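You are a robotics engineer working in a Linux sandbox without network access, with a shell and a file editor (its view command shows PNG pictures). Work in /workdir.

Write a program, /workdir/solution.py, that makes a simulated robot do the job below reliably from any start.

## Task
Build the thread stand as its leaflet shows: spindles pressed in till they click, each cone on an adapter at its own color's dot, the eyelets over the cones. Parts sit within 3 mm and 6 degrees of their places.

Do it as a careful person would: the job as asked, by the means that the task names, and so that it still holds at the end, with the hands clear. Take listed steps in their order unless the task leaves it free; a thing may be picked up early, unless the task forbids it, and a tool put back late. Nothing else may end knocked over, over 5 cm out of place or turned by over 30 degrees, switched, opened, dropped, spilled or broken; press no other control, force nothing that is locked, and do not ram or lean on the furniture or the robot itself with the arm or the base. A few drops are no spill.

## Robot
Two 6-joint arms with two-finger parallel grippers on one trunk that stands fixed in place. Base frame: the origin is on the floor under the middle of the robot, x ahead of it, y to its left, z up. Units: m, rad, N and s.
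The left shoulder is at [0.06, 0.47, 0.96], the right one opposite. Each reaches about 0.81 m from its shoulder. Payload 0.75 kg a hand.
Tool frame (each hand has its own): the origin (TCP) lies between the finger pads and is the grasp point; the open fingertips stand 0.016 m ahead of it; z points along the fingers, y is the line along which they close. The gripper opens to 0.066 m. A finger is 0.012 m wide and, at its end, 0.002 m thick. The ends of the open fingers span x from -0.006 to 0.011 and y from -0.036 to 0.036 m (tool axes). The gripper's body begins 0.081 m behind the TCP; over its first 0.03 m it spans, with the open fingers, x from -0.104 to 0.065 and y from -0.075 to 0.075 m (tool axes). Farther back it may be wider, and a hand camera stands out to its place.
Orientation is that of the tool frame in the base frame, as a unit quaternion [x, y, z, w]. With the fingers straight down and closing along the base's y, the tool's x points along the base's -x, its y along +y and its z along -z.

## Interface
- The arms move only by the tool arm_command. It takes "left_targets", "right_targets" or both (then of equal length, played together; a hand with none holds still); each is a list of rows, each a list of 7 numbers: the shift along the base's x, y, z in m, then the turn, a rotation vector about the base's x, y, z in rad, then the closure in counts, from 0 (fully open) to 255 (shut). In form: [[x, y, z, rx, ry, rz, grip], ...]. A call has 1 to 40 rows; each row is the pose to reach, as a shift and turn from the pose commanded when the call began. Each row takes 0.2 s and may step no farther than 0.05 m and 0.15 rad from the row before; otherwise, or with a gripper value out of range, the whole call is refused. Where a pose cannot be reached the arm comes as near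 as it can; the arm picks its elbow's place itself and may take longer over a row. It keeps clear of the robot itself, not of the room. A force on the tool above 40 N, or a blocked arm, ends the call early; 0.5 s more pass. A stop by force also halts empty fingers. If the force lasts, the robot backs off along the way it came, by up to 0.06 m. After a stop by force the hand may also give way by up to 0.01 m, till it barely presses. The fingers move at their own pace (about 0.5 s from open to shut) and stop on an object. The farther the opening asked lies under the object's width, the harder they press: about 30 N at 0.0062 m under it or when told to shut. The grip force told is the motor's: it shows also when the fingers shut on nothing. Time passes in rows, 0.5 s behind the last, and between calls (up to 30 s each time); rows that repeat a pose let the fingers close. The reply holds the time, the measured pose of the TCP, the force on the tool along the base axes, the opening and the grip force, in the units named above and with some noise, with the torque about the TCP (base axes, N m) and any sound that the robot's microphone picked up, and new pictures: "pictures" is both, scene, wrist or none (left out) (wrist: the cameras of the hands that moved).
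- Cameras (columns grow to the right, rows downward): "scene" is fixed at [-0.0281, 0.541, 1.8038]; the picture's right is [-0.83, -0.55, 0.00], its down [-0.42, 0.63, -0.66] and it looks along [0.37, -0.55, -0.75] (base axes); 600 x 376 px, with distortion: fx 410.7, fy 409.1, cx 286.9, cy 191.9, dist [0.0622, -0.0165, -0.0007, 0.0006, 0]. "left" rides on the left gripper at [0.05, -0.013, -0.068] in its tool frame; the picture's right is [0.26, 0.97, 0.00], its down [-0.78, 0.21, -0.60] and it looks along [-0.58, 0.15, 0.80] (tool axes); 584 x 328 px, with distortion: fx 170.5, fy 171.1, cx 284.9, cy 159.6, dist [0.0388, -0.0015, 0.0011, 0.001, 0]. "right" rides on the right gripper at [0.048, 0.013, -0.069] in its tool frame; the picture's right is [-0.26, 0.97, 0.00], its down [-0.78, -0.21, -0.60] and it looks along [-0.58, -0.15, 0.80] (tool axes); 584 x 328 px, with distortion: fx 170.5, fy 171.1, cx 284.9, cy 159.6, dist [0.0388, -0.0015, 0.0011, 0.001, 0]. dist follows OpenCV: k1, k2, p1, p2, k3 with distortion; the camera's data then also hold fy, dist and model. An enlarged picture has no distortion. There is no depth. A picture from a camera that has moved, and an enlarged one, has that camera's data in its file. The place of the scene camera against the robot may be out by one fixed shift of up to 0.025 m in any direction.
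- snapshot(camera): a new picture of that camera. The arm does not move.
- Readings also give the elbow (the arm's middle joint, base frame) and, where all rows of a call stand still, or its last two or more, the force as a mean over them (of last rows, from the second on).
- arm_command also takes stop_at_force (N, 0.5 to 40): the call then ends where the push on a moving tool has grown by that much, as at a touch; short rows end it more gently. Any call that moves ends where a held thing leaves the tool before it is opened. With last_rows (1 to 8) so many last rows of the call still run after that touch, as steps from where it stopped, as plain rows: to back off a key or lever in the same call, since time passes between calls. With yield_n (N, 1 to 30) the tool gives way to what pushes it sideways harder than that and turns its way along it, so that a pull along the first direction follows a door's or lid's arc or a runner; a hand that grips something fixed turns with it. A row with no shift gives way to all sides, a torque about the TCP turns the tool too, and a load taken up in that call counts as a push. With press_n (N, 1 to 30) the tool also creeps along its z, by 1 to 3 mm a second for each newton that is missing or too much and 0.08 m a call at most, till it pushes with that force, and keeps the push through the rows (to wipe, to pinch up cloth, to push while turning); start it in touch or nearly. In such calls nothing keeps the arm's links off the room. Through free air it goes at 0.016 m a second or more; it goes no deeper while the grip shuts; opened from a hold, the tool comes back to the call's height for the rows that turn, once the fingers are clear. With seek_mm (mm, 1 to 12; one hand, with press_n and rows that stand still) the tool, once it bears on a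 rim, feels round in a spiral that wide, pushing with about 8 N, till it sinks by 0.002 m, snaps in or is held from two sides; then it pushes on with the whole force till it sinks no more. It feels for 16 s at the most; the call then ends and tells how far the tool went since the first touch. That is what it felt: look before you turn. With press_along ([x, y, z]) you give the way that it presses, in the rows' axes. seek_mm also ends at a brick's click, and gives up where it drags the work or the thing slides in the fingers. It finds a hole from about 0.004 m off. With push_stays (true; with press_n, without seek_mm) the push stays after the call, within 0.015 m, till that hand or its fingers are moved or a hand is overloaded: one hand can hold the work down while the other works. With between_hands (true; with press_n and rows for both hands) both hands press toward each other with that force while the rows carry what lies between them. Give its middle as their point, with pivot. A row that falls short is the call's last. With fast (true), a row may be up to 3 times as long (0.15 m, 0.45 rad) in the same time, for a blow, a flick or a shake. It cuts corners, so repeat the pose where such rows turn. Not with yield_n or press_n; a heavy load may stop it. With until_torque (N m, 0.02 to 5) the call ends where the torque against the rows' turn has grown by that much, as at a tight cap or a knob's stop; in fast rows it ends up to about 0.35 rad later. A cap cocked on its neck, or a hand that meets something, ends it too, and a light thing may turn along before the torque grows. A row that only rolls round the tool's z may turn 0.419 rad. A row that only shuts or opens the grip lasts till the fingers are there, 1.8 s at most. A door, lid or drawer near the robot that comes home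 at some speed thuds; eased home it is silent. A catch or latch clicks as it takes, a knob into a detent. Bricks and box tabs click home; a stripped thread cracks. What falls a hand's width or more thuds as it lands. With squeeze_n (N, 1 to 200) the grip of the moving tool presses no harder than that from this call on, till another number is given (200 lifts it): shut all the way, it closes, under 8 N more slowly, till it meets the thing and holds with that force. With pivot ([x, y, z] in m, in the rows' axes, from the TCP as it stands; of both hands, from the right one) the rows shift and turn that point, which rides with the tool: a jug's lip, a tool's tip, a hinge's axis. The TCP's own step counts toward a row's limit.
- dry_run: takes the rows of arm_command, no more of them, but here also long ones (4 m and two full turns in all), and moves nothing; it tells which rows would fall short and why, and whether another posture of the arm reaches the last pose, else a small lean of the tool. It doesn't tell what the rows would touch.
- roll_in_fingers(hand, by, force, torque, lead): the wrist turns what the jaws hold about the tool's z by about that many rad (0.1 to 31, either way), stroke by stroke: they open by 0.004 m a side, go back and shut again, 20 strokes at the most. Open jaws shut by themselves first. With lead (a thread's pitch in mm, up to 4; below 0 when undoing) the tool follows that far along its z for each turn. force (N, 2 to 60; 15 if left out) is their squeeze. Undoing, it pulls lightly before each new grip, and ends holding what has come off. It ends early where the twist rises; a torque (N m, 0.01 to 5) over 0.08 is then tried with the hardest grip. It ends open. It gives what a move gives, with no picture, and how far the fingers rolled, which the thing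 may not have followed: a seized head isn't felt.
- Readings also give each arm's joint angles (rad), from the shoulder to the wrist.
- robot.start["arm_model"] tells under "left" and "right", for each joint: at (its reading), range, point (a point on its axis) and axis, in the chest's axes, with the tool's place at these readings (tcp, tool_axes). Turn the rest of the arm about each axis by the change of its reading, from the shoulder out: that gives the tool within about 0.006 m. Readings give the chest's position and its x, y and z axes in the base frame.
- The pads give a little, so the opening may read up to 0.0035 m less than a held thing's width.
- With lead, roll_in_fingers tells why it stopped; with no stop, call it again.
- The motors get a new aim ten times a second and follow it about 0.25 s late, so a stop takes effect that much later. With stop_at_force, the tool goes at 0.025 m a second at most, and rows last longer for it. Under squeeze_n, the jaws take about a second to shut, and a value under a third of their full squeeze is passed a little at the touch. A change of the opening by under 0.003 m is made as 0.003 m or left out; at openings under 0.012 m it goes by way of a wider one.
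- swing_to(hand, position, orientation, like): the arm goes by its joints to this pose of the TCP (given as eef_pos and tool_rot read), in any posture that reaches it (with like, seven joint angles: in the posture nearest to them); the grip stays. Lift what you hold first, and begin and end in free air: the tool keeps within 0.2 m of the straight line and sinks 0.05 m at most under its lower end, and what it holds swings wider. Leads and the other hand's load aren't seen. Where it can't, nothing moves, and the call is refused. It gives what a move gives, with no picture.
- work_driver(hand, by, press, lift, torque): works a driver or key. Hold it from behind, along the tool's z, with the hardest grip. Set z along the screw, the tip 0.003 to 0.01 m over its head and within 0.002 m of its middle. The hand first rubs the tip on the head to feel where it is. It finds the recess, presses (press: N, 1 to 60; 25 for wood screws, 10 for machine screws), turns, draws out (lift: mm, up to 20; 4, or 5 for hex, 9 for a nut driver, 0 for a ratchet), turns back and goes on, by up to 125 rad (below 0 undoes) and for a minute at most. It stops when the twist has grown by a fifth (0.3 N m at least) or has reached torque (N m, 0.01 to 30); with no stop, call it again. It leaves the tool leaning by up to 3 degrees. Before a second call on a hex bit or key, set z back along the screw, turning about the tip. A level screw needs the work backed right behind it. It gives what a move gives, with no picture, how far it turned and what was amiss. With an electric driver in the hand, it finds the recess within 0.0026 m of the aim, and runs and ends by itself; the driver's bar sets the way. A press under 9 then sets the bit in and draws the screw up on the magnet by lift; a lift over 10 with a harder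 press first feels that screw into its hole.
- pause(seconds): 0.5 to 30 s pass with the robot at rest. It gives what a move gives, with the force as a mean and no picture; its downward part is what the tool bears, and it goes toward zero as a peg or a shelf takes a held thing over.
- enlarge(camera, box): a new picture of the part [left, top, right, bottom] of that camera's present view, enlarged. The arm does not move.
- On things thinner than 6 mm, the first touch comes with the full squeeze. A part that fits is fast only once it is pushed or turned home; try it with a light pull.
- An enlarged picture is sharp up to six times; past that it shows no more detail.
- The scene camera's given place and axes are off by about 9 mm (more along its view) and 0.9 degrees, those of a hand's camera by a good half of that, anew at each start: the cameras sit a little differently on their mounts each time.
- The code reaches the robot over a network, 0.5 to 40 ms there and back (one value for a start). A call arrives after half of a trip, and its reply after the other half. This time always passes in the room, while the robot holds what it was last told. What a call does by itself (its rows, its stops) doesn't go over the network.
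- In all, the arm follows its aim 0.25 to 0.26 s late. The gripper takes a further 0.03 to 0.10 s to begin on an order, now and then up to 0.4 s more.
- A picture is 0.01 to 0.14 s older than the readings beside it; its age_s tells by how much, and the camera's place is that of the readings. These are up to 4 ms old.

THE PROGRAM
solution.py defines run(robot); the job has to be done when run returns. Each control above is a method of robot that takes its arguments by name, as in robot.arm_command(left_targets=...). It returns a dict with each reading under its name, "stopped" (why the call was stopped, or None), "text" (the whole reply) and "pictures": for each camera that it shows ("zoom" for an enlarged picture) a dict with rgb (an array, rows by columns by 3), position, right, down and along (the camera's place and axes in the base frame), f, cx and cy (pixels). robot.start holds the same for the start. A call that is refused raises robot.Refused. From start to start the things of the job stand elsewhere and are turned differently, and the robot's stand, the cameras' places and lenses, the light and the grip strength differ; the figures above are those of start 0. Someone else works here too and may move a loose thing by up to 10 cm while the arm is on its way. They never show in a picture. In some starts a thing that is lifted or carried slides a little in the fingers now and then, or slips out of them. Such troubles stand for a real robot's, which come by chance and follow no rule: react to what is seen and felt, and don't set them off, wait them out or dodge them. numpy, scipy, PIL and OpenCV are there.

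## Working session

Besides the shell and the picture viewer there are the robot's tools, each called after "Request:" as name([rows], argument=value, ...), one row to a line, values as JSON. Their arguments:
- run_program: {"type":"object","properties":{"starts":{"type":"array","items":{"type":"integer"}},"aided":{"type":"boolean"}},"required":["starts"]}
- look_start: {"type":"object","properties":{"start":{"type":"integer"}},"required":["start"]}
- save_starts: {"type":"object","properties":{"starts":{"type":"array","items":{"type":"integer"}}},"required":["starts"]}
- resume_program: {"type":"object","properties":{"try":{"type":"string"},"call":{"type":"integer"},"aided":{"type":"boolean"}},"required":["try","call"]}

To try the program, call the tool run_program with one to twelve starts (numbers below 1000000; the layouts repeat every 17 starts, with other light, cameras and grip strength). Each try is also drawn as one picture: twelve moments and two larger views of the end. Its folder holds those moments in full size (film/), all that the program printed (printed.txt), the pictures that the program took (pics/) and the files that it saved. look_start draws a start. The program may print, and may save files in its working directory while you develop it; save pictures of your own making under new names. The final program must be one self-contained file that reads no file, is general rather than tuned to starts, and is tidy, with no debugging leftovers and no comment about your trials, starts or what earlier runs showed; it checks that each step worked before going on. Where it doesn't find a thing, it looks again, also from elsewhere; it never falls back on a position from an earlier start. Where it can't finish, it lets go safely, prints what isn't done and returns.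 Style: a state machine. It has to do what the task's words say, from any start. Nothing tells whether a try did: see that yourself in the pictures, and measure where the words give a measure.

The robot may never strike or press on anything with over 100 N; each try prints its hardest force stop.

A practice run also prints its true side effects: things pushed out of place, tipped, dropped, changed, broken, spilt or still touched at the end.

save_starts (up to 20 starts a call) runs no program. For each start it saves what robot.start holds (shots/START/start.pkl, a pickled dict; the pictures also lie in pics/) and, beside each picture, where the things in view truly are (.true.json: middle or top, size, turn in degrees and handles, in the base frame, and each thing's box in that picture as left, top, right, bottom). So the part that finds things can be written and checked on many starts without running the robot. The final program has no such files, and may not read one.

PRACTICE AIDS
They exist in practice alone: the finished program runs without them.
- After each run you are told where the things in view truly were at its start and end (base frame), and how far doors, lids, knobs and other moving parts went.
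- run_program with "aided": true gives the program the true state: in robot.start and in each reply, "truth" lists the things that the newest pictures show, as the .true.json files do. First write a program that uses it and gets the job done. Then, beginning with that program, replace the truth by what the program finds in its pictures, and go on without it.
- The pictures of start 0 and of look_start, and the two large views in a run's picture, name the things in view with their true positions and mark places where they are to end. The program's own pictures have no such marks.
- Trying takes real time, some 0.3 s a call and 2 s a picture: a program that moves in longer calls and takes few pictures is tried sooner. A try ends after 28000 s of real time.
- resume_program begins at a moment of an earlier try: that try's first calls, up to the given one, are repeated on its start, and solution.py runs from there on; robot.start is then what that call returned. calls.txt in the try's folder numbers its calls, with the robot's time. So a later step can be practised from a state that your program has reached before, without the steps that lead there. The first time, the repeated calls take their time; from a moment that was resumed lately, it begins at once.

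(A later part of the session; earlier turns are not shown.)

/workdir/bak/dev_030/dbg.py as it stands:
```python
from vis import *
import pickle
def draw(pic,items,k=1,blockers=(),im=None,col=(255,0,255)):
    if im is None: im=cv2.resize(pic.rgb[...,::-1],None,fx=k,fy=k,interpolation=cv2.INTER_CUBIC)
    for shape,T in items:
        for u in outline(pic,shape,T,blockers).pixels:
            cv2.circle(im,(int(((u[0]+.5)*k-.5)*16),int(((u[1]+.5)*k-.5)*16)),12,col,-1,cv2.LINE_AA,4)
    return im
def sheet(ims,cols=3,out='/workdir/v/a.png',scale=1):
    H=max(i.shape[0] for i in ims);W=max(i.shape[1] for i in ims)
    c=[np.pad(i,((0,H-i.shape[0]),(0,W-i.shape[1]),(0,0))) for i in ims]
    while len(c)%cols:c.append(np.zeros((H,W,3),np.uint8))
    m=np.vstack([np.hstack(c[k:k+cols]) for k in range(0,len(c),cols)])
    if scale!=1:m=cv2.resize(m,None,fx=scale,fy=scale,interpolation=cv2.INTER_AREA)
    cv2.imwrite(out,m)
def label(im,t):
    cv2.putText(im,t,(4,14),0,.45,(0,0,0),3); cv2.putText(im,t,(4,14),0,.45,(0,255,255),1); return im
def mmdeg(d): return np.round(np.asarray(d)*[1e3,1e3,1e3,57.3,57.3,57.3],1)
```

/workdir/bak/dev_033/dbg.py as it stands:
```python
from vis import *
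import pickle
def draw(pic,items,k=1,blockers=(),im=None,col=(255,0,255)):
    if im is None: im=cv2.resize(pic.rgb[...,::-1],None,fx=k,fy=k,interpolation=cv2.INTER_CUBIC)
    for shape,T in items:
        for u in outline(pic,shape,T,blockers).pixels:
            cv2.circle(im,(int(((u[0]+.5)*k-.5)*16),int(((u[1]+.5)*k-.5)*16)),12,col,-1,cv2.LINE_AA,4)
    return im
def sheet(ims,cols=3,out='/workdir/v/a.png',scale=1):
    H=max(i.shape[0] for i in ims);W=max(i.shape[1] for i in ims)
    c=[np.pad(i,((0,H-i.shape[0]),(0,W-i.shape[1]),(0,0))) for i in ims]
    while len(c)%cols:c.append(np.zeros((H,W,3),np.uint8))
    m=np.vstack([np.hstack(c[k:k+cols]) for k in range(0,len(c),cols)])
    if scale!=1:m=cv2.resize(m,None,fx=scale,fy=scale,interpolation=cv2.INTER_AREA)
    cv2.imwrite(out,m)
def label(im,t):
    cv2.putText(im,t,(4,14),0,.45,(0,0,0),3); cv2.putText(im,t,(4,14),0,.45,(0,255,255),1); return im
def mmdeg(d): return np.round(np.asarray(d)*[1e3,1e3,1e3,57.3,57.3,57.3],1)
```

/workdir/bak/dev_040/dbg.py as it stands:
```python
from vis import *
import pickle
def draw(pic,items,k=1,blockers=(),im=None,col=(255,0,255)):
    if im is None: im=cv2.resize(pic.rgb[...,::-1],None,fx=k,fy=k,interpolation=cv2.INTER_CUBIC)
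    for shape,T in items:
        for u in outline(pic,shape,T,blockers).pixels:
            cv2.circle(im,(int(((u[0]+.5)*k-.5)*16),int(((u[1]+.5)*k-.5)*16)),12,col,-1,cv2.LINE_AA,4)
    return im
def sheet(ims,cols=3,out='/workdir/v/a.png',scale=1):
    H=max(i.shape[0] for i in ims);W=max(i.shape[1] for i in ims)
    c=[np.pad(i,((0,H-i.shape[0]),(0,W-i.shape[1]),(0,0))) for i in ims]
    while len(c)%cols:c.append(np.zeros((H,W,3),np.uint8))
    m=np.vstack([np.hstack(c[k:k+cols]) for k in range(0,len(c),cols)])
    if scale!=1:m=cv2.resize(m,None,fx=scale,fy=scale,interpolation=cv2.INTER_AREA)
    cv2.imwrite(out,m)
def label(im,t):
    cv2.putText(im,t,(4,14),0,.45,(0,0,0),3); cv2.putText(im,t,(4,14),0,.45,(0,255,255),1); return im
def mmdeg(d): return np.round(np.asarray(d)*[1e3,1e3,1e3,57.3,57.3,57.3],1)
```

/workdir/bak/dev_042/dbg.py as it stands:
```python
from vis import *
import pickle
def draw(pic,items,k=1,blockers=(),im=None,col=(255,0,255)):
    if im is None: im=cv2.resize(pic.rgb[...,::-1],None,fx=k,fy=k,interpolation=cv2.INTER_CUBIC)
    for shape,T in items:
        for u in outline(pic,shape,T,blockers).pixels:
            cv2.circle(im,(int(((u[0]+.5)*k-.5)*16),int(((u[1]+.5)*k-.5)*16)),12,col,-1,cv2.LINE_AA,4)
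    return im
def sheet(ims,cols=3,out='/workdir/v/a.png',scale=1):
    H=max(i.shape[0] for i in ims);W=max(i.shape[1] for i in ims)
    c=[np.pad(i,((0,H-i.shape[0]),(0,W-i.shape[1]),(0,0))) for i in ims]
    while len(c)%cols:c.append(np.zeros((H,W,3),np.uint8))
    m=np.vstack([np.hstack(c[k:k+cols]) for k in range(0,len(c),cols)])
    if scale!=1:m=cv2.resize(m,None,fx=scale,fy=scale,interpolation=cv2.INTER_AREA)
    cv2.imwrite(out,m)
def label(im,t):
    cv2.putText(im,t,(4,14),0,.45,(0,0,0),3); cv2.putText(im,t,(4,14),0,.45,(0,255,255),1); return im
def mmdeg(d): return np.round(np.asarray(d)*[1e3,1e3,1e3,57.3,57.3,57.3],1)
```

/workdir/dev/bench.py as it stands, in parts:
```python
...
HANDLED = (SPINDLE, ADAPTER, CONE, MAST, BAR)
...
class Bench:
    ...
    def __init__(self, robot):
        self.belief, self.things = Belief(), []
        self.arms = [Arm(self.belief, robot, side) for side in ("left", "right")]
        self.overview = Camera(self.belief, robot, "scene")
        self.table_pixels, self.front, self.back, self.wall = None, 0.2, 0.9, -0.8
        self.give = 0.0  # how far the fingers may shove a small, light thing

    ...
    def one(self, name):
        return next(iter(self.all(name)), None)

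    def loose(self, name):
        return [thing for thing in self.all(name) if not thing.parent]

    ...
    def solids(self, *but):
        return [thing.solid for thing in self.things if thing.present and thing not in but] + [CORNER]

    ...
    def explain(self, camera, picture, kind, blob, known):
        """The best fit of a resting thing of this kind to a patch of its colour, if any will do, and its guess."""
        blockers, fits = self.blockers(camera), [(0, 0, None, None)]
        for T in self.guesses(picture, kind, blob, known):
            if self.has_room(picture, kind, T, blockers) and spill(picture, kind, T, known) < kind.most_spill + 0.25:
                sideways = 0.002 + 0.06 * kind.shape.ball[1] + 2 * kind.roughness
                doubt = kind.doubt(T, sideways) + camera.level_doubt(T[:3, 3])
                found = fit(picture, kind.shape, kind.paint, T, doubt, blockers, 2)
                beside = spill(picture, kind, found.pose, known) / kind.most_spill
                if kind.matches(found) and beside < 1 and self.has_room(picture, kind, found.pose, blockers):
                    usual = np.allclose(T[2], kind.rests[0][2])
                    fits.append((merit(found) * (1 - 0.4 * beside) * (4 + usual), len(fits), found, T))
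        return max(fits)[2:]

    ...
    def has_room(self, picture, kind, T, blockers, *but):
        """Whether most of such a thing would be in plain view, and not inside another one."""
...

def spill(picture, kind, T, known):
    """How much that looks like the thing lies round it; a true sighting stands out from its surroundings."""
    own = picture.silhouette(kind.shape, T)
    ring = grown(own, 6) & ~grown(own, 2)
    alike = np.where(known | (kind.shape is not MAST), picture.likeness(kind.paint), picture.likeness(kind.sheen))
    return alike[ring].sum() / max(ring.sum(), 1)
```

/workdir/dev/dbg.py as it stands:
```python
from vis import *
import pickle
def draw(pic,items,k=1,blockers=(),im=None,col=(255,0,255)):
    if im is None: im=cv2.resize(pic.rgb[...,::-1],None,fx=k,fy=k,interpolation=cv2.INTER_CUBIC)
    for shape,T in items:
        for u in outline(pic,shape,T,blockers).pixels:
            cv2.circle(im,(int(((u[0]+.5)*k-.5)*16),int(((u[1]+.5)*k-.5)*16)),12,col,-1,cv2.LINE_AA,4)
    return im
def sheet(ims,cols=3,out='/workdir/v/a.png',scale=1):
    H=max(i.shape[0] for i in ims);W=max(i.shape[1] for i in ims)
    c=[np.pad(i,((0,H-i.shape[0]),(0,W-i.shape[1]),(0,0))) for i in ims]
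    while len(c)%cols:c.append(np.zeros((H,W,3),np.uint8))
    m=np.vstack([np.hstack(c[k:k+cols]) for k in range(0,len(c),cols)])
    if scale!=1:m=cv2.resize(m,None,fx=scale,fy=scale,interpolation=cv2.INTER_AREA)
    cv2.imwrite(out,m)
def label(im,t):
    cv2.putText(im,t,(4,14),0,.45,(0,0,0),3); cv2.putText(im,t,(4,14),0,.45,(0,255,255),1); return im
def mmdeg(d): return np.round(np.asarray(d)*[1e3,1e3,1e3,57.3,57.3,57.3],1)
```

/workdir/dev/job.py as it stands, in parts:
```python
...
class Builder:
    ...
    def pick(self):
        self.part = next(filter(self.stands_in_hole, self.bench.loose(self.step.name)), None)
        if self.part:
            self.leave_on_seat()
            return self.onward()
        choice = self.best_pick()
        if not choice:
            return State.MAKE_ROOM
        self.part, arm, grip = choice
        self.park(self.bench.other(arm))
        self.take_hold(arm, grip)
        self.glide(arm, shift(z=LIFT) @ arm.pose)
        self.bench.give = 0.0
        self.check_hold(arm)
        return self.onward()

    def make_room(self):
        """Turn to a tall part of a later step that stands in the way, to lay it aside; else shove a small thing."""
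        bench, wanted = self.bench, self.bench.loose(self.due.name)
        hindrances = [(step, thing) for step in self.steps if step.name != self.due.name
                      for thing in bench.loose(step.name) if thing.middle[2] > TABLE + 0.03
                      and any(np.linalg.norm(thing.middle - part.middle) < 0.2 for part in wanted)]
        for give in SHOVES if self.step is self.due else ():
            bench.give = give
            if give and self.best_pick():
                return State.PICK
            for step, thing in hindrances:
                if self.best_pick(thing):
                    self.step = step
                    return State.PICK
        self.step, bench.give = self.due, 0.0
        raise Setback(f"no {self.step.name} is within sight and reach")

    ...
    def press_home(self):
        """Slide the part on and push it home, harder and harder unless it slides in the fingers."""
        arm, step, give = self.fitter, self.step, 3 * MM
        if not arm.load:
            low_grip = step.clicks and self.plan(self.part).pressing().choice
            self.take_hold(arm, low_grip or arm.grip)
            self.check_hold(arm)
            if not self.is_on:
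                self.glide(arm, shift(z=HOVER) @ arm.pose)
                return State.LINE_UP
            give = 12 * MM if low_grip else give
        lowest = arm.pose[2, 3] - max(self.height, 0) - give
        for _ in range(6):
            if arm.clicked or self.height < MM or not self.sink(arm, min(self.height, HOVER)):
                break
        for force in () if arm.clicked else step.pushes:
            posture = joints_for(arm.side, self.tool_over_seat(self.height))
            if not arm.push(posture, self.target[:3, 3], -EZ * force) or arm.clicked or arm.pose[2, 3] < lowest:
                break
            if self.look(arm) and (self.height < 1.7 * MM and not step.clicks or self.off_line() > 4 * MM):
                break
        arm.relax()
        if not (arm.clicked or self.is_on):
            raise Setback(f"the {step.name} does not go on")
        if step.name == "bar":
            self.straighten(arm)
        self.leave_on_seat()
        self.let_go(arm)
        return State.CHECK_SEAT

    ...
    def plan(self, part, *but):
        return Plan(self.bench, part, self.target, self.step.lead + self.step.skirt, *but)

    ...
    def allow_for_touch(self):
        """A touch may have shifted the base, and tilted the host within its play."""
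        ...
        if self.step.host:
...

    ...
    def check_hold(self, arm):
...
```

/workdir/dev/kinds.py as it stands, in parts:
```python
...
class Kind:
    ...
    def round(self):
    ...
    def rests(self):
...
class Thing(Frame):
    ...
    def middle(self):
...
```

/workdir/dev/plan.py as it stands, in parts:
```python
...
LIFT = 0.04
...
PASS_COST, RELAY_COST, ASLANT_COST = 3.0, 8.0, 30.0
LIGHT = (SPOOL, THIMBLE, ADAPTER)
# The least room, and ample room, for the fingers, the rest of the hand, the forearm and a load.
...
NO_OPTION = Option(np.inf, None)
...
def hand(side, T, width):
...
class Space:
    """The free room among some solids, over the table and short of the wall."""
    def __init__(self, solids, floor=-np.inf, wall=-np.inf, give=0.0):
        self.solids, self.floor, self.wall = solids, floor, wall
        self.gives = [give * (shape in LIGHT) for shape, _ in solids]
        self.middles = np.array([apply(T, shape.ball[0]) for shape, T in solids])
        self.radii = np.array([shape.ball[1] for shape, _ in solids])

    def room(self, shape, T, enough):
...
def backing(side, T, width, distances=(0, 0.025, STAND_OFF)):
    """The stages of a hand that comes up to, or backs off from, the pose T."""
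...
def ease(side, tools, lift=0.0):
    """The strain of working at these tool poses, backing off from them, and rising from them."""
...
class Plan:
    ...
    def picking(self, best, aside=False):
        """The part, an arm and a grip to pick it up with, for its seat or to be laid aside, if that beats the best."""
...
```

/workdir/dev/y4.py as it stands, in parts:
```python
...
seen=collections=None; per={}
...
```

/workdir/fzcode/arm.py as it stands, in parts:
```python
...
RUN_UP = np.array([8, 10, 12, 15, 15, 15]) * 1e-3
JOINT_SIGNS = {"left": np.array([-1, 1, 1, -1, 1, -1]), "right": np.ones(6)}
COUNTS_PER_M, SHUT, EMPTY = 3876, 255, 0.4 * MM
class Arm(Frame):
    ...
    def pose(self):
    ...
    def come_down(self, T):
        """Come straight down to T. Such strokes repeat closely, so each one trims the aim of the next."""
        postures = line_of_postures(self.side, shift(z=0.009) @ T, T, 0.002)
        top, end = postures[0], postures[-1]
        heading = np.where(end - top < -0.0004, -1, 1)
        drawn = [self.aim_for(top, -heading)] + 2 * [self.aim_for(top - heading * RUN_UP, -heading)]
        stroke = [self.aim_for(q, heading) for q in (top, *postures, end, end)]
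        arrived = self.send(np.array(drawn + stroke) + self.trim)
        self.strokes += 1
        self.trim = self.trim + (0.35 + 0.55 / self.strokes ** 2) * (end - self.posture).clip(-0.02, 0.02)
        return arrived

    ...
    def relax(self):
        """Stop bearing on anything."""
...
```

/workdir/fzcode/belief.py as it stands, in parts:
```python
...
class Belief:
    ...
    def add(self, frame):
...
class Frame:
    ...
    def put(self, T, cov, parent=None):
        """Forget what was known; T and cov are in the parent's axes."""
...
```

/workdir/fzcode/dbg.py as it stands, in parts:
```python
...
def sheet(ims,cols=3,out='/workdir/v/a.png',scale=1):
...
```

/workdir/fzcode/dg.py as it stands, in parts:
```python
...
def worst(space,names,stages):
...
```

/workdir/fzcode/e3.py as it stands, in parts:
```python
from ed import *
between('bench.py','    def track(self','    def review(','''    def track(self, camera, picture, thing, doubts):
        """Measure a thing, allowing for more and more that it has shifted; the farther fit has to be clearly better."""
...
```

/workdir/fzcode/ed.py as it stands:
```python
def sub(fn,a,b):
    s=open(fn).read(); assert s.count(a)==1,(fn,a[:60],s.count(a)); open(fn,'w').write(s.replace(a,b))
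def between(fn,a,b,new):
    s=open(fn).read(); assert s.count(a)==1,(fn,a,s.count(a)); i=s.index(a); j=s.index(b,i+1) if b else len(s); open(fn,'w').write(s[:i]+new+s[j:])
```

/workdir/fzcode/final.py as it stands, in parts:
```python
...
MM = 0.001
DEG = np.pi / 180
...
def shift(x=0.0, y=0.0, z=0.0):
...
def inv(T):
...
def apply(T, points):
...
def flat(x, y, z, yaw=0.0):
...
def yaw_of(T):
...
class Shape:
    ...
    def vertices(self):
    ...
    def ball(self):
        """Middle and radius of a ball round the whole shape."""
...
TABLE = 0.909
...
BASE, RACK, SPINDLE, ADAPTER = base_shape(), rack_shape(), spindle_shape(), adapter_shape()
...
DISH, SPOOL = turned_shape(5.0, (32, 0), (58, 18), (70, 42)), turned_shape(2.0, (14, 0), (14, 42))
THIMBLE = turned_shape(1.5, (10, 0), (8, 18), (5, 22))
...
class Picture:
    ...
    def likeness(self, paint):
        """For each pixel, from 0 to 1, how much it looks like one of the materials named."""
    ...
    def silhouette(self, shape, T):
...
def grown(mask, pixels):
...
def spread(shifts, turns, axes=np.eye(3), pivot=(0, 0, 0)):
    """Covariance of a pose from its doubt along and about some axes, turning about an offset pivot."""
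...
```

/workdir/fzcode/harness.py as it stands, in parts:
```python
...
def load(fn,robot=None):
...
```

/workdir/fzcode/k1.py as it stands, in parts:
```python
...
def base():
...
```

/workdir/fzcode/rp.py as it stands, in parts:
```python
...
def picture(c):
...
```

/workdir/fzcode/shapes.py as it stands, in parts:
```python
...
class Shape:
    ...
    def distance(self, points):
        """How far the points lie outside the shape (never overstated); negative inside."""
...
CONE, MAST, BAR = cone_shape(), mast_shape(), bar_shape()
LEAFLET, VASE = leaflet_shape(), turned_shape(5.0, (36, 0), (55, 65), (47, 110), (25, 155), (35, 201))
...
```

```bash
cat /tmp/y4a.txt /tmp/y4b.txt | cut -c1-150; cd /workdir/dev; python - <<'E'
import glob,cv2
from dbg import sheet
fs=sorted(glob.glob('/workdir/v/sp/*.png')); print(len(fs))
sheet([cv2.imread(f) for f in fs[:30]],6)
E
```

```text
042_start426#246 spindl sh0.61 c0.61 sp0.12 un0.17 scene [ 618.96 -183.85  933.35]
039_start341#123 spindl sh0.78 c0.99 sp0.06 un0.71 scene [555.07 -69.96 955.2 ]
039_start341#129 spindl sh0.73 c0.99 sp0.09 un0.52 left [554.15 -69.12 955.04]
039_start341#130 spindl sh0.77 c0.97 sp0.09 un0.26 left [552.92 -67.35 955.16]
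039_start349#187 spindl sh0.81 c0.99 sp0.06 un0.76 scene [ 526.97 -211.74  958.28]
039_start355#234 spindl sh0.63 c0.99 sp0.09 un0.67 scene [ 486.6  -189.19  955.16]
039_start355#241 spindl sh0.78 c0.92 sp0.07 un0.16 left [ 487.34 -191.82  955.38]
end 80
042_start426#115 spindl sh0.77 c0.93 sp0.11 un0.46 scene [ 626.61 -136.56  921.11]
038_start342#13 spindl sh0.84 c0.93 sp0.05 un0.45 scene [481.09 137.66 934.84]
038_start347#442 adapte sh0.77 c0.97 sp0.08 un0.63 scene [ 509.79 -188.26  938.68]
039_start341#83 spindl sh0.78 c0.99 sp0.06 un0.71 scene [554.96 -70.08 955.23]
039_start341#89 spindl sh0.65 c0.93 sp0.06 un0.50 left [543.88 -58.54 959.34]
039_start341#90 spindl sh0.71 c0.99 sp0.09 un0.22 left [556.72 -71.46 955.21]
039_start341#153 spindl sh0.78 c0.99 sp0.06 un0.70 scene [554.81 -69.87 955.17]
039_start341#159 spindl sh0.74 c0.99 sp0.08 un0.29 left [554.46 -69.98 955.2 ]
039_start354#183 spindl sh0.77 c0.98 sp0.07 un0.79 scene [ 478.96 -313.44  939.28]
039_start355#359 spindl sh0.73 c1.00 sp0.16 un0.24 scene [ 502.29 -107.63  946.33]
end 80
17
```

View /workdir/v/a.png

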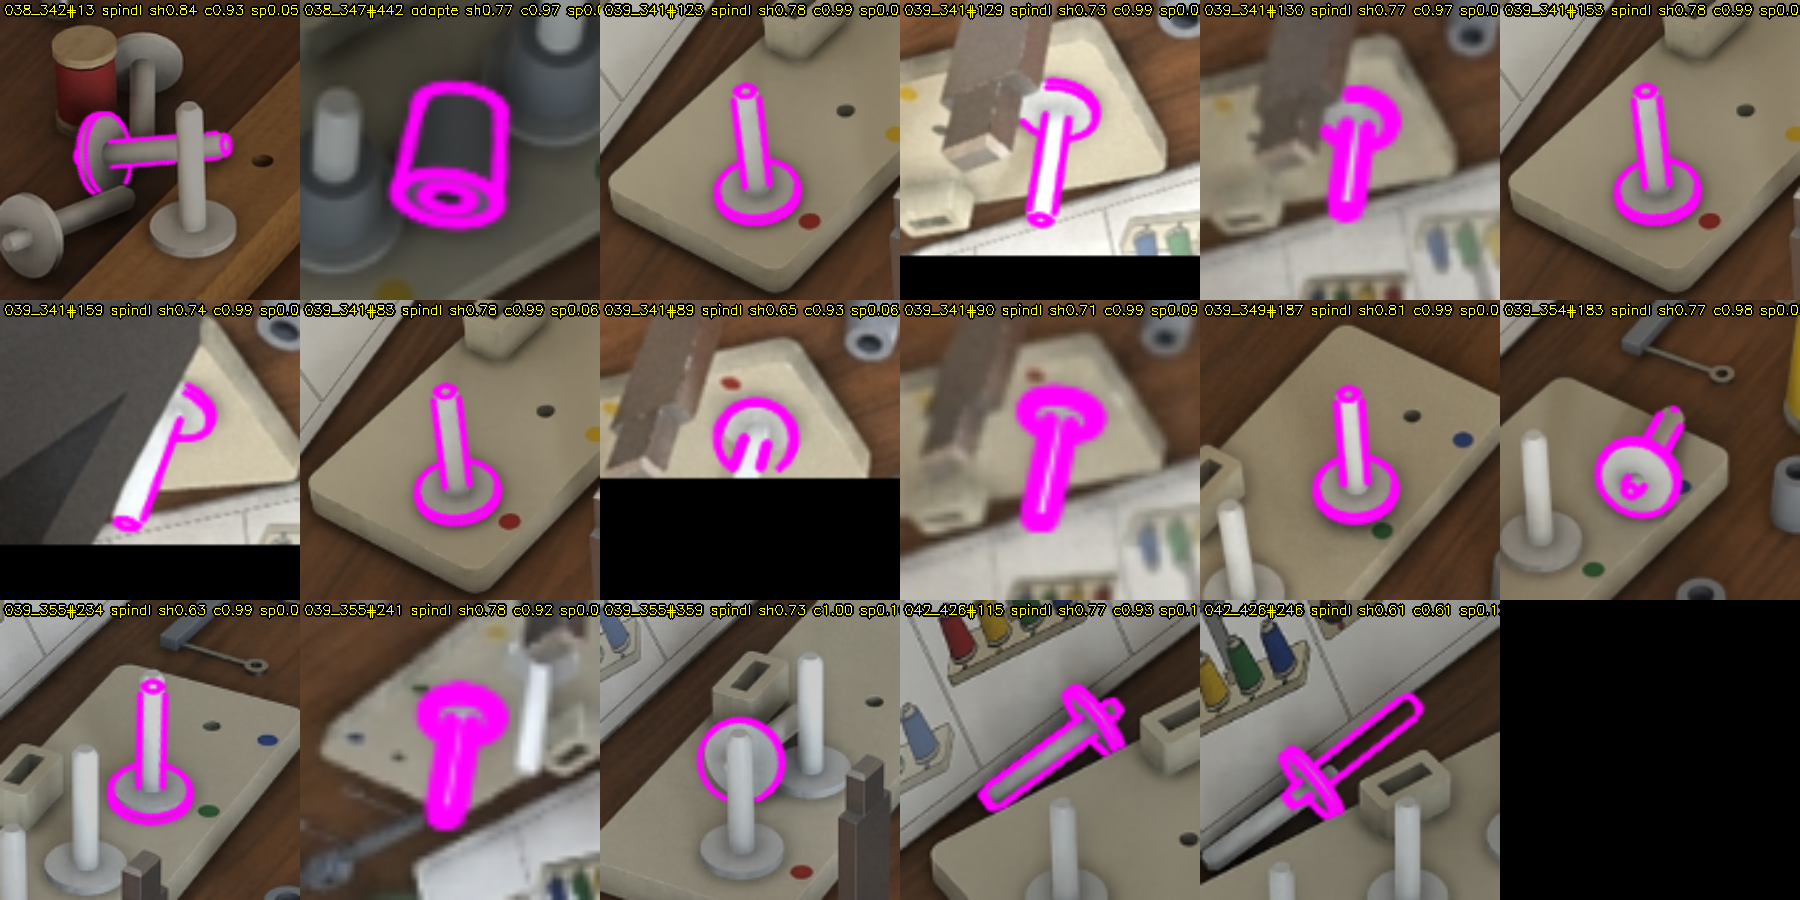

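```bash
cd /workdir/dev; python - <<'E'
from ed import *
sub('bench.py','''            if self.has_room(picture, kind, T, blockers) and spill(picture, kind, T, known) < kind.most_spill + 0.25:
''','''            if self.has_room(picture, kind, T, blockers) and spill(picture, kind, T, known, 0.5) < kind.most_spill + 0.25:
''')
sub('bench.py','''            if self.has_room(picture, kind, T, blockers) and spill(picture, kind, T, known, 0.5) < kind.most_spill + 0.25:
''','''            apart = spill(picture, kind, T, known, 0.5) < kind.most_spill + 0.25
            if apart and self.has_room(picture, kind, T, blockers):
''')
sub('bench.py','''beside = spill(picture, kind, found.pose, known) / kind.most_spill''','''beside = spill(picture, kind, found.pose, known, 0.8 * (found.share > 0.67)) / kind.most_spill''')
between('bench.py','def spill(',None,'''def spill(picture, kind, T, known, excuse):
    """How much lies round the thing that looks like it; round a part, that share of known things is excused."""
    own = picture.silhouette(kind.shape, T)
    ring = grown(own, 6) & ~grown(own, 2)
    alike = np.where(known | (kind.shape is not MAST), picture.likeness(kind.paint), picture.likeness(kind.sheen))
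    return (alike[ring] * (1 - excuse * known[ring] * (kind.shape in HANDLED))).sum() / max(ring.sum(), 1)
''')
sub('arm.py','''        top, end = postures[0], postures[-1]
''','''        top, end = postures[0], postures[-1]
        if end[2] < STRETCHED:
            return False
''')
sub('arm.py','''        self.trim = self.trim + (0.35 + 0.55 / self.strokes ** 2) * (end - self.posture).clip(-0.02, 0.02)
''','''        shortfall = (end - self.posture) / max(np.abs(end - self.posture).max() / 0.025, 1)
        self.trim = self.trim + (0.35 + 0.55 / self.strokes ** 2) * shortfall
''')
sub('arm.py','''JOINT_SIGNS =''','''STRETCHED = 0.42  # an elbow straighter than this no longer follows its aim
JOINT_SIGNS =''')
sub('job.py','''        arm.relax()
        if not (arm.clicked or self.is_on):
''','''        was_on = self.is_on
        arm.relax()
        if not (was_on or arm.clicked or self.is_on):
''')
E
cat > y5.py <<'E'
from harness import *
for f in sorted(glob.glob('/workdir/runs/04[12]*/st/*_NEXT_STEP.pkl'))+sorted(glob.glob('/workdir/runs/03[34]*/st/*_NEXT_STEP.pkl')):
    n=int(f.split('/')[-1][:4]); L=int(f.split('start')[1].split('/')[0])%17
    if n>35 or L in globals().setdefault('seen',set()): continue
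    seen.add(L); B=load(f); b=B.bench; base,leaf=b.one('base'),b.one('leaflet')
    P=apply(inv(leaf.pose)@base.pose,np.array([(.05,y,.018) for y in (-.13,0,.13)]))
    print(L,base.middle,round(yaw_of(base.pose)/DEG),'gaps',LEAFLET.distance(P)*1e3,'front',round(b.front,2))
E
python y5.py | sort -n; sed -n '/def leaflet_shape/,/return/p' shapes.py; python - <<'E'
import json,glob
d=json.load(open(glob.glob('/workdir/shots/1/pics/*scene*.true.json')[0]))
for t in (d if isinstance(d,list) else d.get('things',d)): print(str(t)[:150])
E
```

```text
0 [ 0.54 -0.23  0.93] 10 gaps [46.95 63.17 79.39] front 0.31
1 [ 0.54 -0.17  0.93] -13 gaps [79.49 56.54 33.59] front 0.35
2 [ 0.53 -0.18  0.93] -8 gaps [83.31 66.88 50.46] front 0.35
3 [ 0.48 -0.18  0.93] -1 gaps [77.4  77.57 77.74] front 0.29
4 [ 0.53 -0.17  0.93] -4 gaps [101.52  88.42  75.33] front 0.33
5 [ 0.57 -0.19  0.93] 0 gaps [81.36 80.1  78.85] front 0.39
6 [ 0.51 -0.29  0.93] -8 gaps [55.33 37.5  19.68] front 0.28
7 [ 0.53 -0.19  0.93] -3 gaps [77.36 70.85 64.34] front 0.33
8 [ 0.5  -0.25  0.93] 7 gaps [44.25 57.15 70.05] front 0.3
9 [ 0.55 -0.17  0.93] -3 gaps [112.84 106.44 100.03] front 0.4
12 [ 0.58 -0.19  0.93] 0 gaps [74.22 73.31 72.4 ] front 0.4
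13 [ 0.5  -0.24  0.93] -7 gaps [109.24  96.55  83.87] front 0.36
14 [ 0.51 -0.21  0.93] -4 gaps [58.67 51.41 44.16] front 0.32
15 [ 0.5  -0.16  0.93] 4 gaps [40.34 44.61 48.89] front 0.29
16 [ 0.51 -0.21  0.93] 4 gaps [52.89 61.86 70.82] front 0.3
def leaflet_shape():
    s = Shape(8.0, 20.0).solid([(x, y, z) for x, z in ((-93, 0), (96, 0), (42, 265)) for y in (-210, 210)])
    for x, z in ((-93, 0), (42, 265)):
        s.line((x, -210, z), (x, 210, z))
    return s.line((-93, -210, 0), (42, -210, 265)).line((-93, 210, 0), (42, 210, 265))
{'name': 'thread stand base', 'centre': [0.542, -0.17, 0.928], 'size': [0.264, 0.1, 0.038], 'yaw': -102.0, 'tilt': 0, 'foot_top_z': [0.909, 0.947], 'b
{'name': 'cone adapter', 'centre': [0.523, 0.014, 0.922], 'size': [0.025, 0.025, 0.026], 'yaw': 115.0, 'tilt': 0, 'foot_top_z': [0.909, 0.935], 'box':
{'name': 'red thread cone', 'centre': [0.398, -0.437, 0.95], 'size': [0.046, 0.046, 0.082], 'yaw': 126.0, 'tilt': 0, 'foot_top_z': [0.909, 0.991]}
{'name': 'cone adapter', 'centre': [0.434, -0.079, 0.922], 'size': [0.025, 0.025, 0.026], 'yaw': -108.0, 'tilt': 0, 'foot_top_z': [0.909, 0.935], 'box
{'name': 'yellow thread cone', 'centre': [0.503, -0.355, 0.95], 'size': [0.046, 0.046, 0.082], 'yaw': -90.0, 'tilt': 0, 'foot_top_z': [0.909, 0.991], 
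{'name': 'cone adapter', 'centre': [0.394, -0.191, 0.922], 'size': [0.025, 0.025, 0.026], 'yaw': -69.0, 'tilt': 0, 'foot_top_z': [0.909, 0.935], 'box'
{'name': 'green thread cone', 'centre': [0.475, -0.418, 0.95], 'size': [0.046, 0.046, 0.082], 'yaw': 5.0, 'tilt': 0, 'foot_top_z': [0.909, 0.991], 'bo
{'name': 'cone adapter', 'centre': [0.39, -0.305, 0.922], 'size': [0.025, 0.025, 0.026], 'yaw': -101.0, 'tilt': 0, 'foot_top_z': [0.909, 0.935], 'box'
{'name': 'blue thread cone', 'centre': [0.468, -0.546, 0.95], 'size': [0.046, 0.046, 0.082], 'yaw': 144.0, 'tilt': 0, 'foot_top_z': [0.909, 0.991], 'b
{'name': 'flat mast', 'centre': [0.426, 0.025, 0.994], 'size': [0.024, 0.008, 0.158], 'yaw': -91.0, 'tilt': 0, 'foot_top_z': [0.915, 1.073], 'box': [2
{'name': 'thread guide bar', 'centre': [0.581, -0.486, 0.917], 'size': [0.21, 0.063, 0.016], 'yaw': -86.0, 'tilt': 0, 'foot_top_z': [0.909, 0.925], 'b
{'name': 'cone spindle', 'centre': [0.431, 0.317, 0.941], 'size': [0.036, 0.036, 0.075], 'yaw': 69.0, 'tilt': 37, 'foot_top_z': [0.896, 0.986], 'box':
{'name': 'cone spindle', 'centre': [0.483, 0.232, 0.922], 'size': [0.036, 0.036, 0.075], 'yaw': 126.0, 'tilt': 102, 'foot_top_z': [0.893, 0.95], 'box'
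{'name': 'cone spindle', 'centre': [0.39, 0.107, 0.922], 'size': [0.036, 0.036, 0.075], 'yaw': -33.0, 'tilt': 102, 'foot_top_z': [0.893, 0.95], 'box':
{'name': 'cone spindle', 'centre': [0.372, 0.088, 0.922], 'size': [0.036, 0.036, 0.075], 'yaw': 56.0, 'tilt': 102, 'foot_top_z': [0.893, 0.95], 'box':
{'name': 'spindle rack', 'centre': [0.428, 0.143, 0.923], 'size': [0.29, 0.048, 0.028], 'yaw': -91.0, 'tilt': 0, 'foot_top_z': [0.909, 0.937], 'box': 
```

```bash
cd /workdir/dev; cat > y6.py <<'E'
"""how often a part lying behind the base can be gripped"""
from harness import *
from dg import worst
from collections import Counter
name=sys.argv[1]; rng=np.random.default_rng(int(sys.argv[2])); res=Counter(); why=Counter()
fs=sorted(glob.glob('/workdir/runs/04[12]*/st/*_PICK.pkl'))+sorted(glob.glob('/workdir/runs/03[34]*/st/*_PICK.pkl'))
t0=time.time()
while time.time()-t0<float(sys.argv[3]):
    B=load(rng.choice(fs)); b=B.bench; B.step=B.due
    if not B.step or not B.step.name.endswith(name) or not b.loose(B.step.name) or not b.one('leaflet'): continue
    t=b.loose(B.step.name)[0]; k=t.kind; base=b.one('base')
    for _ in range(300):
        p=apply(base.pose,(rng.uniform(.05,.14),rng.uniform(-.14,.14),0)); T=flat(0,0,0,rng.uniform(-np.pi,np.pi))@k.rests[rng.integers(len(k.rests))]
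        T=shift(*((p-apply(T,k.shape.ball[0]))*(1,1,0)))@T
        if Space(b.solids(t)).room(k.shape,T,.01)>0: break
    else: continue
    t.put(T,spread(MM,DEG)); out=None
    for tag,light,give in (('plain',(),0),('light',(),.01),('base5',(BASE,),.005),('base10',(BASE,),.01)):
        plan.LIGHT=(SPOOL,THIMBLE,ADAPTER)+light; b.give=give
        if B.plan(t).picking(NO_OPTION).choice: out=tag; break
    n=sum(1 for s in B.steps if s.part); res[out]+=1
    if not out:
        b.give=0; P=B.plan(t); tools=t.pose@P.poses; names=[x.kind.name for x in b.things if x is not t]+['corner']; best=(-1,'unreachable')
        for arm in b.arms:
            e=ease(arm.side,tools,LIFT); low=np.array([(tools[...,2,:3]@s.vertices.T).min(-1)+tools[...,2,3]-TABLE for s,_ in hand('right',tools,.025)])
            for kk,j in np.argwhere(np.isfinite(e)&(low[0]>.0012)&(low[1]>.005))[:150]:
                best=max(best,worst(P.space,names,backing(arm.side,tools[kk,j],P.grips[kk].opening)))
        print(n,t.middle,T[:3,2],round(best[0]*1e3,1),best[1],flush=True)
print(name,dict(res))
E
(python y6.py spindle 0 240 > /tmp/a.txt 2>&1 & python y6.py adapter 0 240 > /tmp/b.txt 2>&1; wait); tail -28 /tmp/a.txt; tail -22 /tmp/b.txt
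```

```text
2 [ 0.61 -0.11  0.92] [ 0.82  0.54 -0.21] -3.2 spindle/P1
0 [ 0.69 -0.13  0.92] [ 0.46  0.86 -0.21] -1000.0 unreachable
2 [ 0.67 -0.09  0.92] [ 0.43  0.88 -0.21] -1000.0 unreachable
spindle {'plain': 58, 'base5': 9, 'base10': 1, None: 3}
5 [ 0.67 -0.06  0.92] [-0.  0. -1.] -1000.0 unreachable
7 [ 0.63 -0.11  0.92] [0. 0. 1.] -7.0 spindle/P2
7 [ 0.62 -0.25  0.92] [-0.13 -0.99 -0.09] -0.3 spindle/P0
6 [ 0.57 -0.2   0.92] [-0.17 -0.98 -0.09] -2.2 base/F0
5 [ 0.67 -0.11  0.92] [-0.46 -0.88 -0.09] -15.9 spindle/P0
6 [ 0.62 -0.05  0.92] [ 0.59 -0.8  -0.09] -34.4 mast/P0
6 [ 0.66 -0.1   0.92] [-0. -0. -1.] -11.6 spindle/P0
6 [ 0.68 -0.17  0.92] [ 0.72 -0.69 -0.09] -1000.0 unreachable
7 [ 0.67 -0.13  0.92] [-0.  0. -1.] -5.8 spindle/P1
6 [ 0.66 -0.09  0.92] [-0.43 -0.9  -0.09] -13.4 base/P0
6 [ 0.63 -0.13  0.92] [ 0.95  0.31 -0.09] -0.4 table/F0
6 [ 0.62 -0.11  0.92] [ 0. -0. -1.] -6.0 spindle/P0
7 [ 0.61 -0.15  0.92] [-0.59  0.81 -0.09] -1000.0 unreachable
7 [ 0.65 -0.1   0.92] [ 0. -0. -1.] -9.6 adapter/P0
4 [ 0.62 -0.08  0.92] [ 0.96 -0.27 -0.09] -16.2 spindle/P1
4 [ 0.57 -0.1   0.92] [-0.41  0.91 -0.09] -1000.0 unreachable
5 [ 0.62 -0.15  0.92] [ 0.12 -0.99 -0.09] -6.6 base/F0
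4 [ 0.63 -0.05  0.92] [0. 0. 1.] -5.0 spindle/P1
7 [ 0.64 -0.11  0.92] [ 0. -0. -1.] -6.9 adapter/P0
4 [ 0.64 -0.1   0.92] [-0.38 -0.92 -0.09] -15.5 spindle/P0
4 [ 0.55 -0.12  0.92] [ 0.29 -0.95 -0.09] -3.0 spindle/P0
adapter {'plain': 87, None: 25, 'base5': 8, 'base10': 3}
```

```bash
cd /workdir/dev; cat sol_dev.py sol_drop.py; python - <<'E'
from ed import *
sub('plan.py','LIGHT = (SPOOL, THIMBLE, ADAPTER)','SHOVABLE = (SPOOL, THIMBLE, ADAPTER, BASE)')
sub('plan.py','shape in LIGHT','shape in SHOVABLE')
sub('bench.py','# how far the fingers may shove a small, light thing','# how far the fingers may shove a low, light thing')
sub('job.py','to lay it aside; else shove a small thing.','to lay it aside; else shove a low thing.')
sub('job.py','''        self.bench.give = 0.0
        self.check_hold(arm)
''','''        self.allow_for_touch(self.bench.give / 3)
        self.bench.give = 0.0
        self.check_hold(arm)
''') if 0 else None
E
grep -n "give" job.py | head -20
cat > /workdir/solution.py <<'E'
import sys; sys.path.insert(0,'/workdir/dev')
import harness
def run(robot):
    harness.run(robot,resume=('042_start426',108),until=lambda b:sum(1 for s in b.steps if s.part)>=5)
E
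```

```text
import sys; sys.path.insert(0,'/workdir/dev')
import harness
def run(robot):
    harness.run(robot)
import sys; sys.path.insert(0,'/workdir/dev')
import harness
def run(robot):
    harness.inject(robot,0.13); harness.run(robot)
127:        self.bench.give = 0.0
137:        for give in SHOVES if self.step is self.due else ():
138:            bench.give = give
139:            if give and self.best_pick():
145:        self.step, bench.give = self.due, 0.0
149:        giver, taker = self.holder, self.bench.other(self.holder)
150:        option = self.plan(self.part).passing(giver, giver.grip)
155:        self.go(giver, meeting @ giver.grip.pose)
156:        self.check_hold(giver)
158:        self.let_go(giver)
159:        self.park(giver)
187:        arm, step, give = self.fitter, self.step, 3 * MM
195:            give = 12 * MM if low_grip else give
196:        lowest = arm.pose[2, 3] - max(self.height, 0) - give
241:            self.give_up_for_lost()
354:            self.give_up_for_lost()
379:    def give_up_for_lost(self):
```

Request:
resume_program(try="042_start426", call=108, aided=true)

```text
start 426: the program ran to its end; ended at 793 s after 277 calls; force stops 0; side effects: none; picture: runs/043_start426/film.png
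truly, at the start (base frame, m): thread stand base middle [0.542, -0.17, 0.928], turned -102.0 degrees; cone adapter middle [0.523, 0.014, 0.922], turned 115.0 degrees; red thread cone middle [0.398, -0.437, 0.95], turned 126.0 degrees; cone adapter middle [0.434, -0.079, 0.922], turned -108.0 degrees; yellow thread cone middle [0.503, -0.355, 0.95], turned -90.0 degrees; cone adapter middle [0.394, -0.191, 0.922], turned -69.0 degrees; green thread cone middle [0.475, -0.418, 0.95], turned 5.0 degrees; cone adapter middle [0.39, -0.305, 0.922], turned -101.0 degrees; blue thread cone middle [0.468, -0.546, 0.95], turned 144.0 degrees; flat mast middle [0.426, 0.025, 0.994], turned -91.0 degrees; thread guide bar middle [0.581, -0.486, 0.917], turned -86.0 degrees; cone spindle middle [0.431, 0.317, 0.941], turned 69.0 degrees; cone spindle middle [0.483, 0.232, 0.922], turned 126.0 degrees; cone spindle middle [0.39, 0.107, 0.922], turned -33.0 degrees; cone spindle middle [0.372, 0.088, 0.922], turned 56.0 degrees; pin dish middle [0.66, 0.28, 0.93], turned 90.0 degrees
truly, at the end (base frame, m): thread stand base middle [0.542, -0.17, 0.928], turned -102.0 degrees; cone adapter middle [0.523, 0.014, 0.922], turned 115.0 degrees; red thread cone middle [0.398, -0.437, 0.95], turned 126.0 degrees; cone adapter middle [0.434, -0.079, 0.922], turned -108.0 degrees; yellow thread cone middle [0.503, -0.355, 0.95], turned -90.0 degrees; cone adapter middle [0.394, -0.191, 0.922], turned -69.0 degrees; green thread cone middle [0.475, -0.418, 0.95], turned 5.0 degrees; cone adapter middle [0.39, -0.305, 0.922], turned -101.0 degrees; blue thread cone middle [0.468, -0.546, 0.95], turned 144.0 degrees; flat mast middle [0.426, 0.025, 0.994], turned -91.0 degrees;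 thread guide bar middle [0.581, -0.486, 0.917], turned -86.0 degrees; cone spindle middle [0.548, -0.07, 0.954], turned 21.0 degrees; cone spindle middle [0.621, -0.136, 0.922], turned 91.0 degrees; cone spindle middle [0.521, -0.199, 0.954], turned 111.0 degrees; cone spindle middle [0.535, -0.135, 0.954], turned 62.0 degrees
truly, parts that move: spares drawer slides from 0 (shut) to 320 (open) mm: 0 at the start, 0 to 0 on the way, 0 at the end
#236 make_room: no spindle is within sight and reach
#237 make_room: no spindle is within sight and reach
#259 make_room: no spindle is within sight and reach
#280 make_room: no spindle is within sight and reach
#301 make_room: no spindle is within sight and reach
#322 make_room: no spindle is within sight and reach
#343 make_room: no spindle is within sight and reach
#364 make_room: no spindle is within sight and reach
#385 make_room: no spindle is within sight and reach
done 3 calls 385 wall 676 cpu 139 rss 286
```

```bash
cd /workdir/dev; grep -n "new spindle" /workdir/runs/043_start426/log.txt | head -5; python - <<'E'
from harness import *
for f in sorted(glob.glob('/workdir/runs/043_start426/st/*_PICK.pkl'))[:5]:
    B=load(f)
    print(f[-13:],[(t.middle.round(3).tolist(),t.pose[:3,2].round(2).tolist(),round(float(t.quality),2),t.misses) for t in B.bench.things if t.kind.name=='spindle' and not t.parent])
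E
python dg.py /workdir/runs/043_start426/st/0236_PICK.pkl /workdir/runs/043_start426/st/0259_PICK.pkl | cut -c1-400
```

```text
24:   #115 scene new spindle sh0.77 cov0.93 sup64 d[ 0.1  1.1 -1.   0.1  0.2  0.1]
0129_PICK.pkl [([0.378, 0.089, 0.922], [-0.15, 0.97, -0.21], 0.9, 0), ([0.395, 0.107, 0.922], [0.23, -0.95, -0.21], 0.85, 0), ([0.626, -0.136, 0.922], [0.19, 0.95, -0.24], 0.74, 0)]
0186_PICK.pkl [([0.395, 0.107, 0.922], [0.23, -0.95, -0.21], 0.85, 0), ([0.626, -0.136, 0.922], [0.19, 0.95, -0.23], 0.74, 0)]
0236_PICK.pkl [([0.626, -0.136, 0.922], [0.19, 0.95, -0.23], 0.74, 0)]
0237_PICK.pkl [([0.626, -0.136, 0.922], [0.19, 0.95, -0.23], 0.74, 0)]
0259_PICK.pkl [([0.626, -0.136, 0.922], [0.19, 0.95, -0.23], 0.74, 0)]
/workdir/runs/043_start426/st/0236_PICK.pkl [ 0.63 -0.14  0.92] [ 0.19  0.95 -0.23] front 0.348
   left 0 []
   right 76 ['h31 w11/25 l135 c2.4 roll-15 e0.4 on8 -5.4 base/F0', 'h38 w11/21 l135 c2.7 roll-15 e0.6 on8 -5.7 spindle/P0', 'h38 w11/21 l-135 c5.9 roll15 e0.6 on8 -5.8 base/F0', 'h2 w4/14 l90 c4.1 roll-14 e4.8 on2 -9.0 spindle/P0']
/workdir/runs/043_start426/st/0259_PICK.pkl [ 0.63 -0.14  0.92] [ 0.19  0.95 -0.23] front 0.348
   left 0 []
   right 76 ['h31 w11/25 l135 c2.4 roll-15 e0.4 on8 -5.4 base/F0', 'h38 w11/21 l135 c2.7 roll-15 e0.6 on8 -5.8 spindle/P0', 'h38 w11/21 l-135 c5.9 roll15 e0.5 on8 -5.9 base/F0', 'h2 w4/14 l90 c4.1 roll-14 e4.5 on2 -8.9 spindle/P0']
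```

```bash
cd /workdir; cp dev/sol_drop.py solution.py
```

```text
(no output)
```

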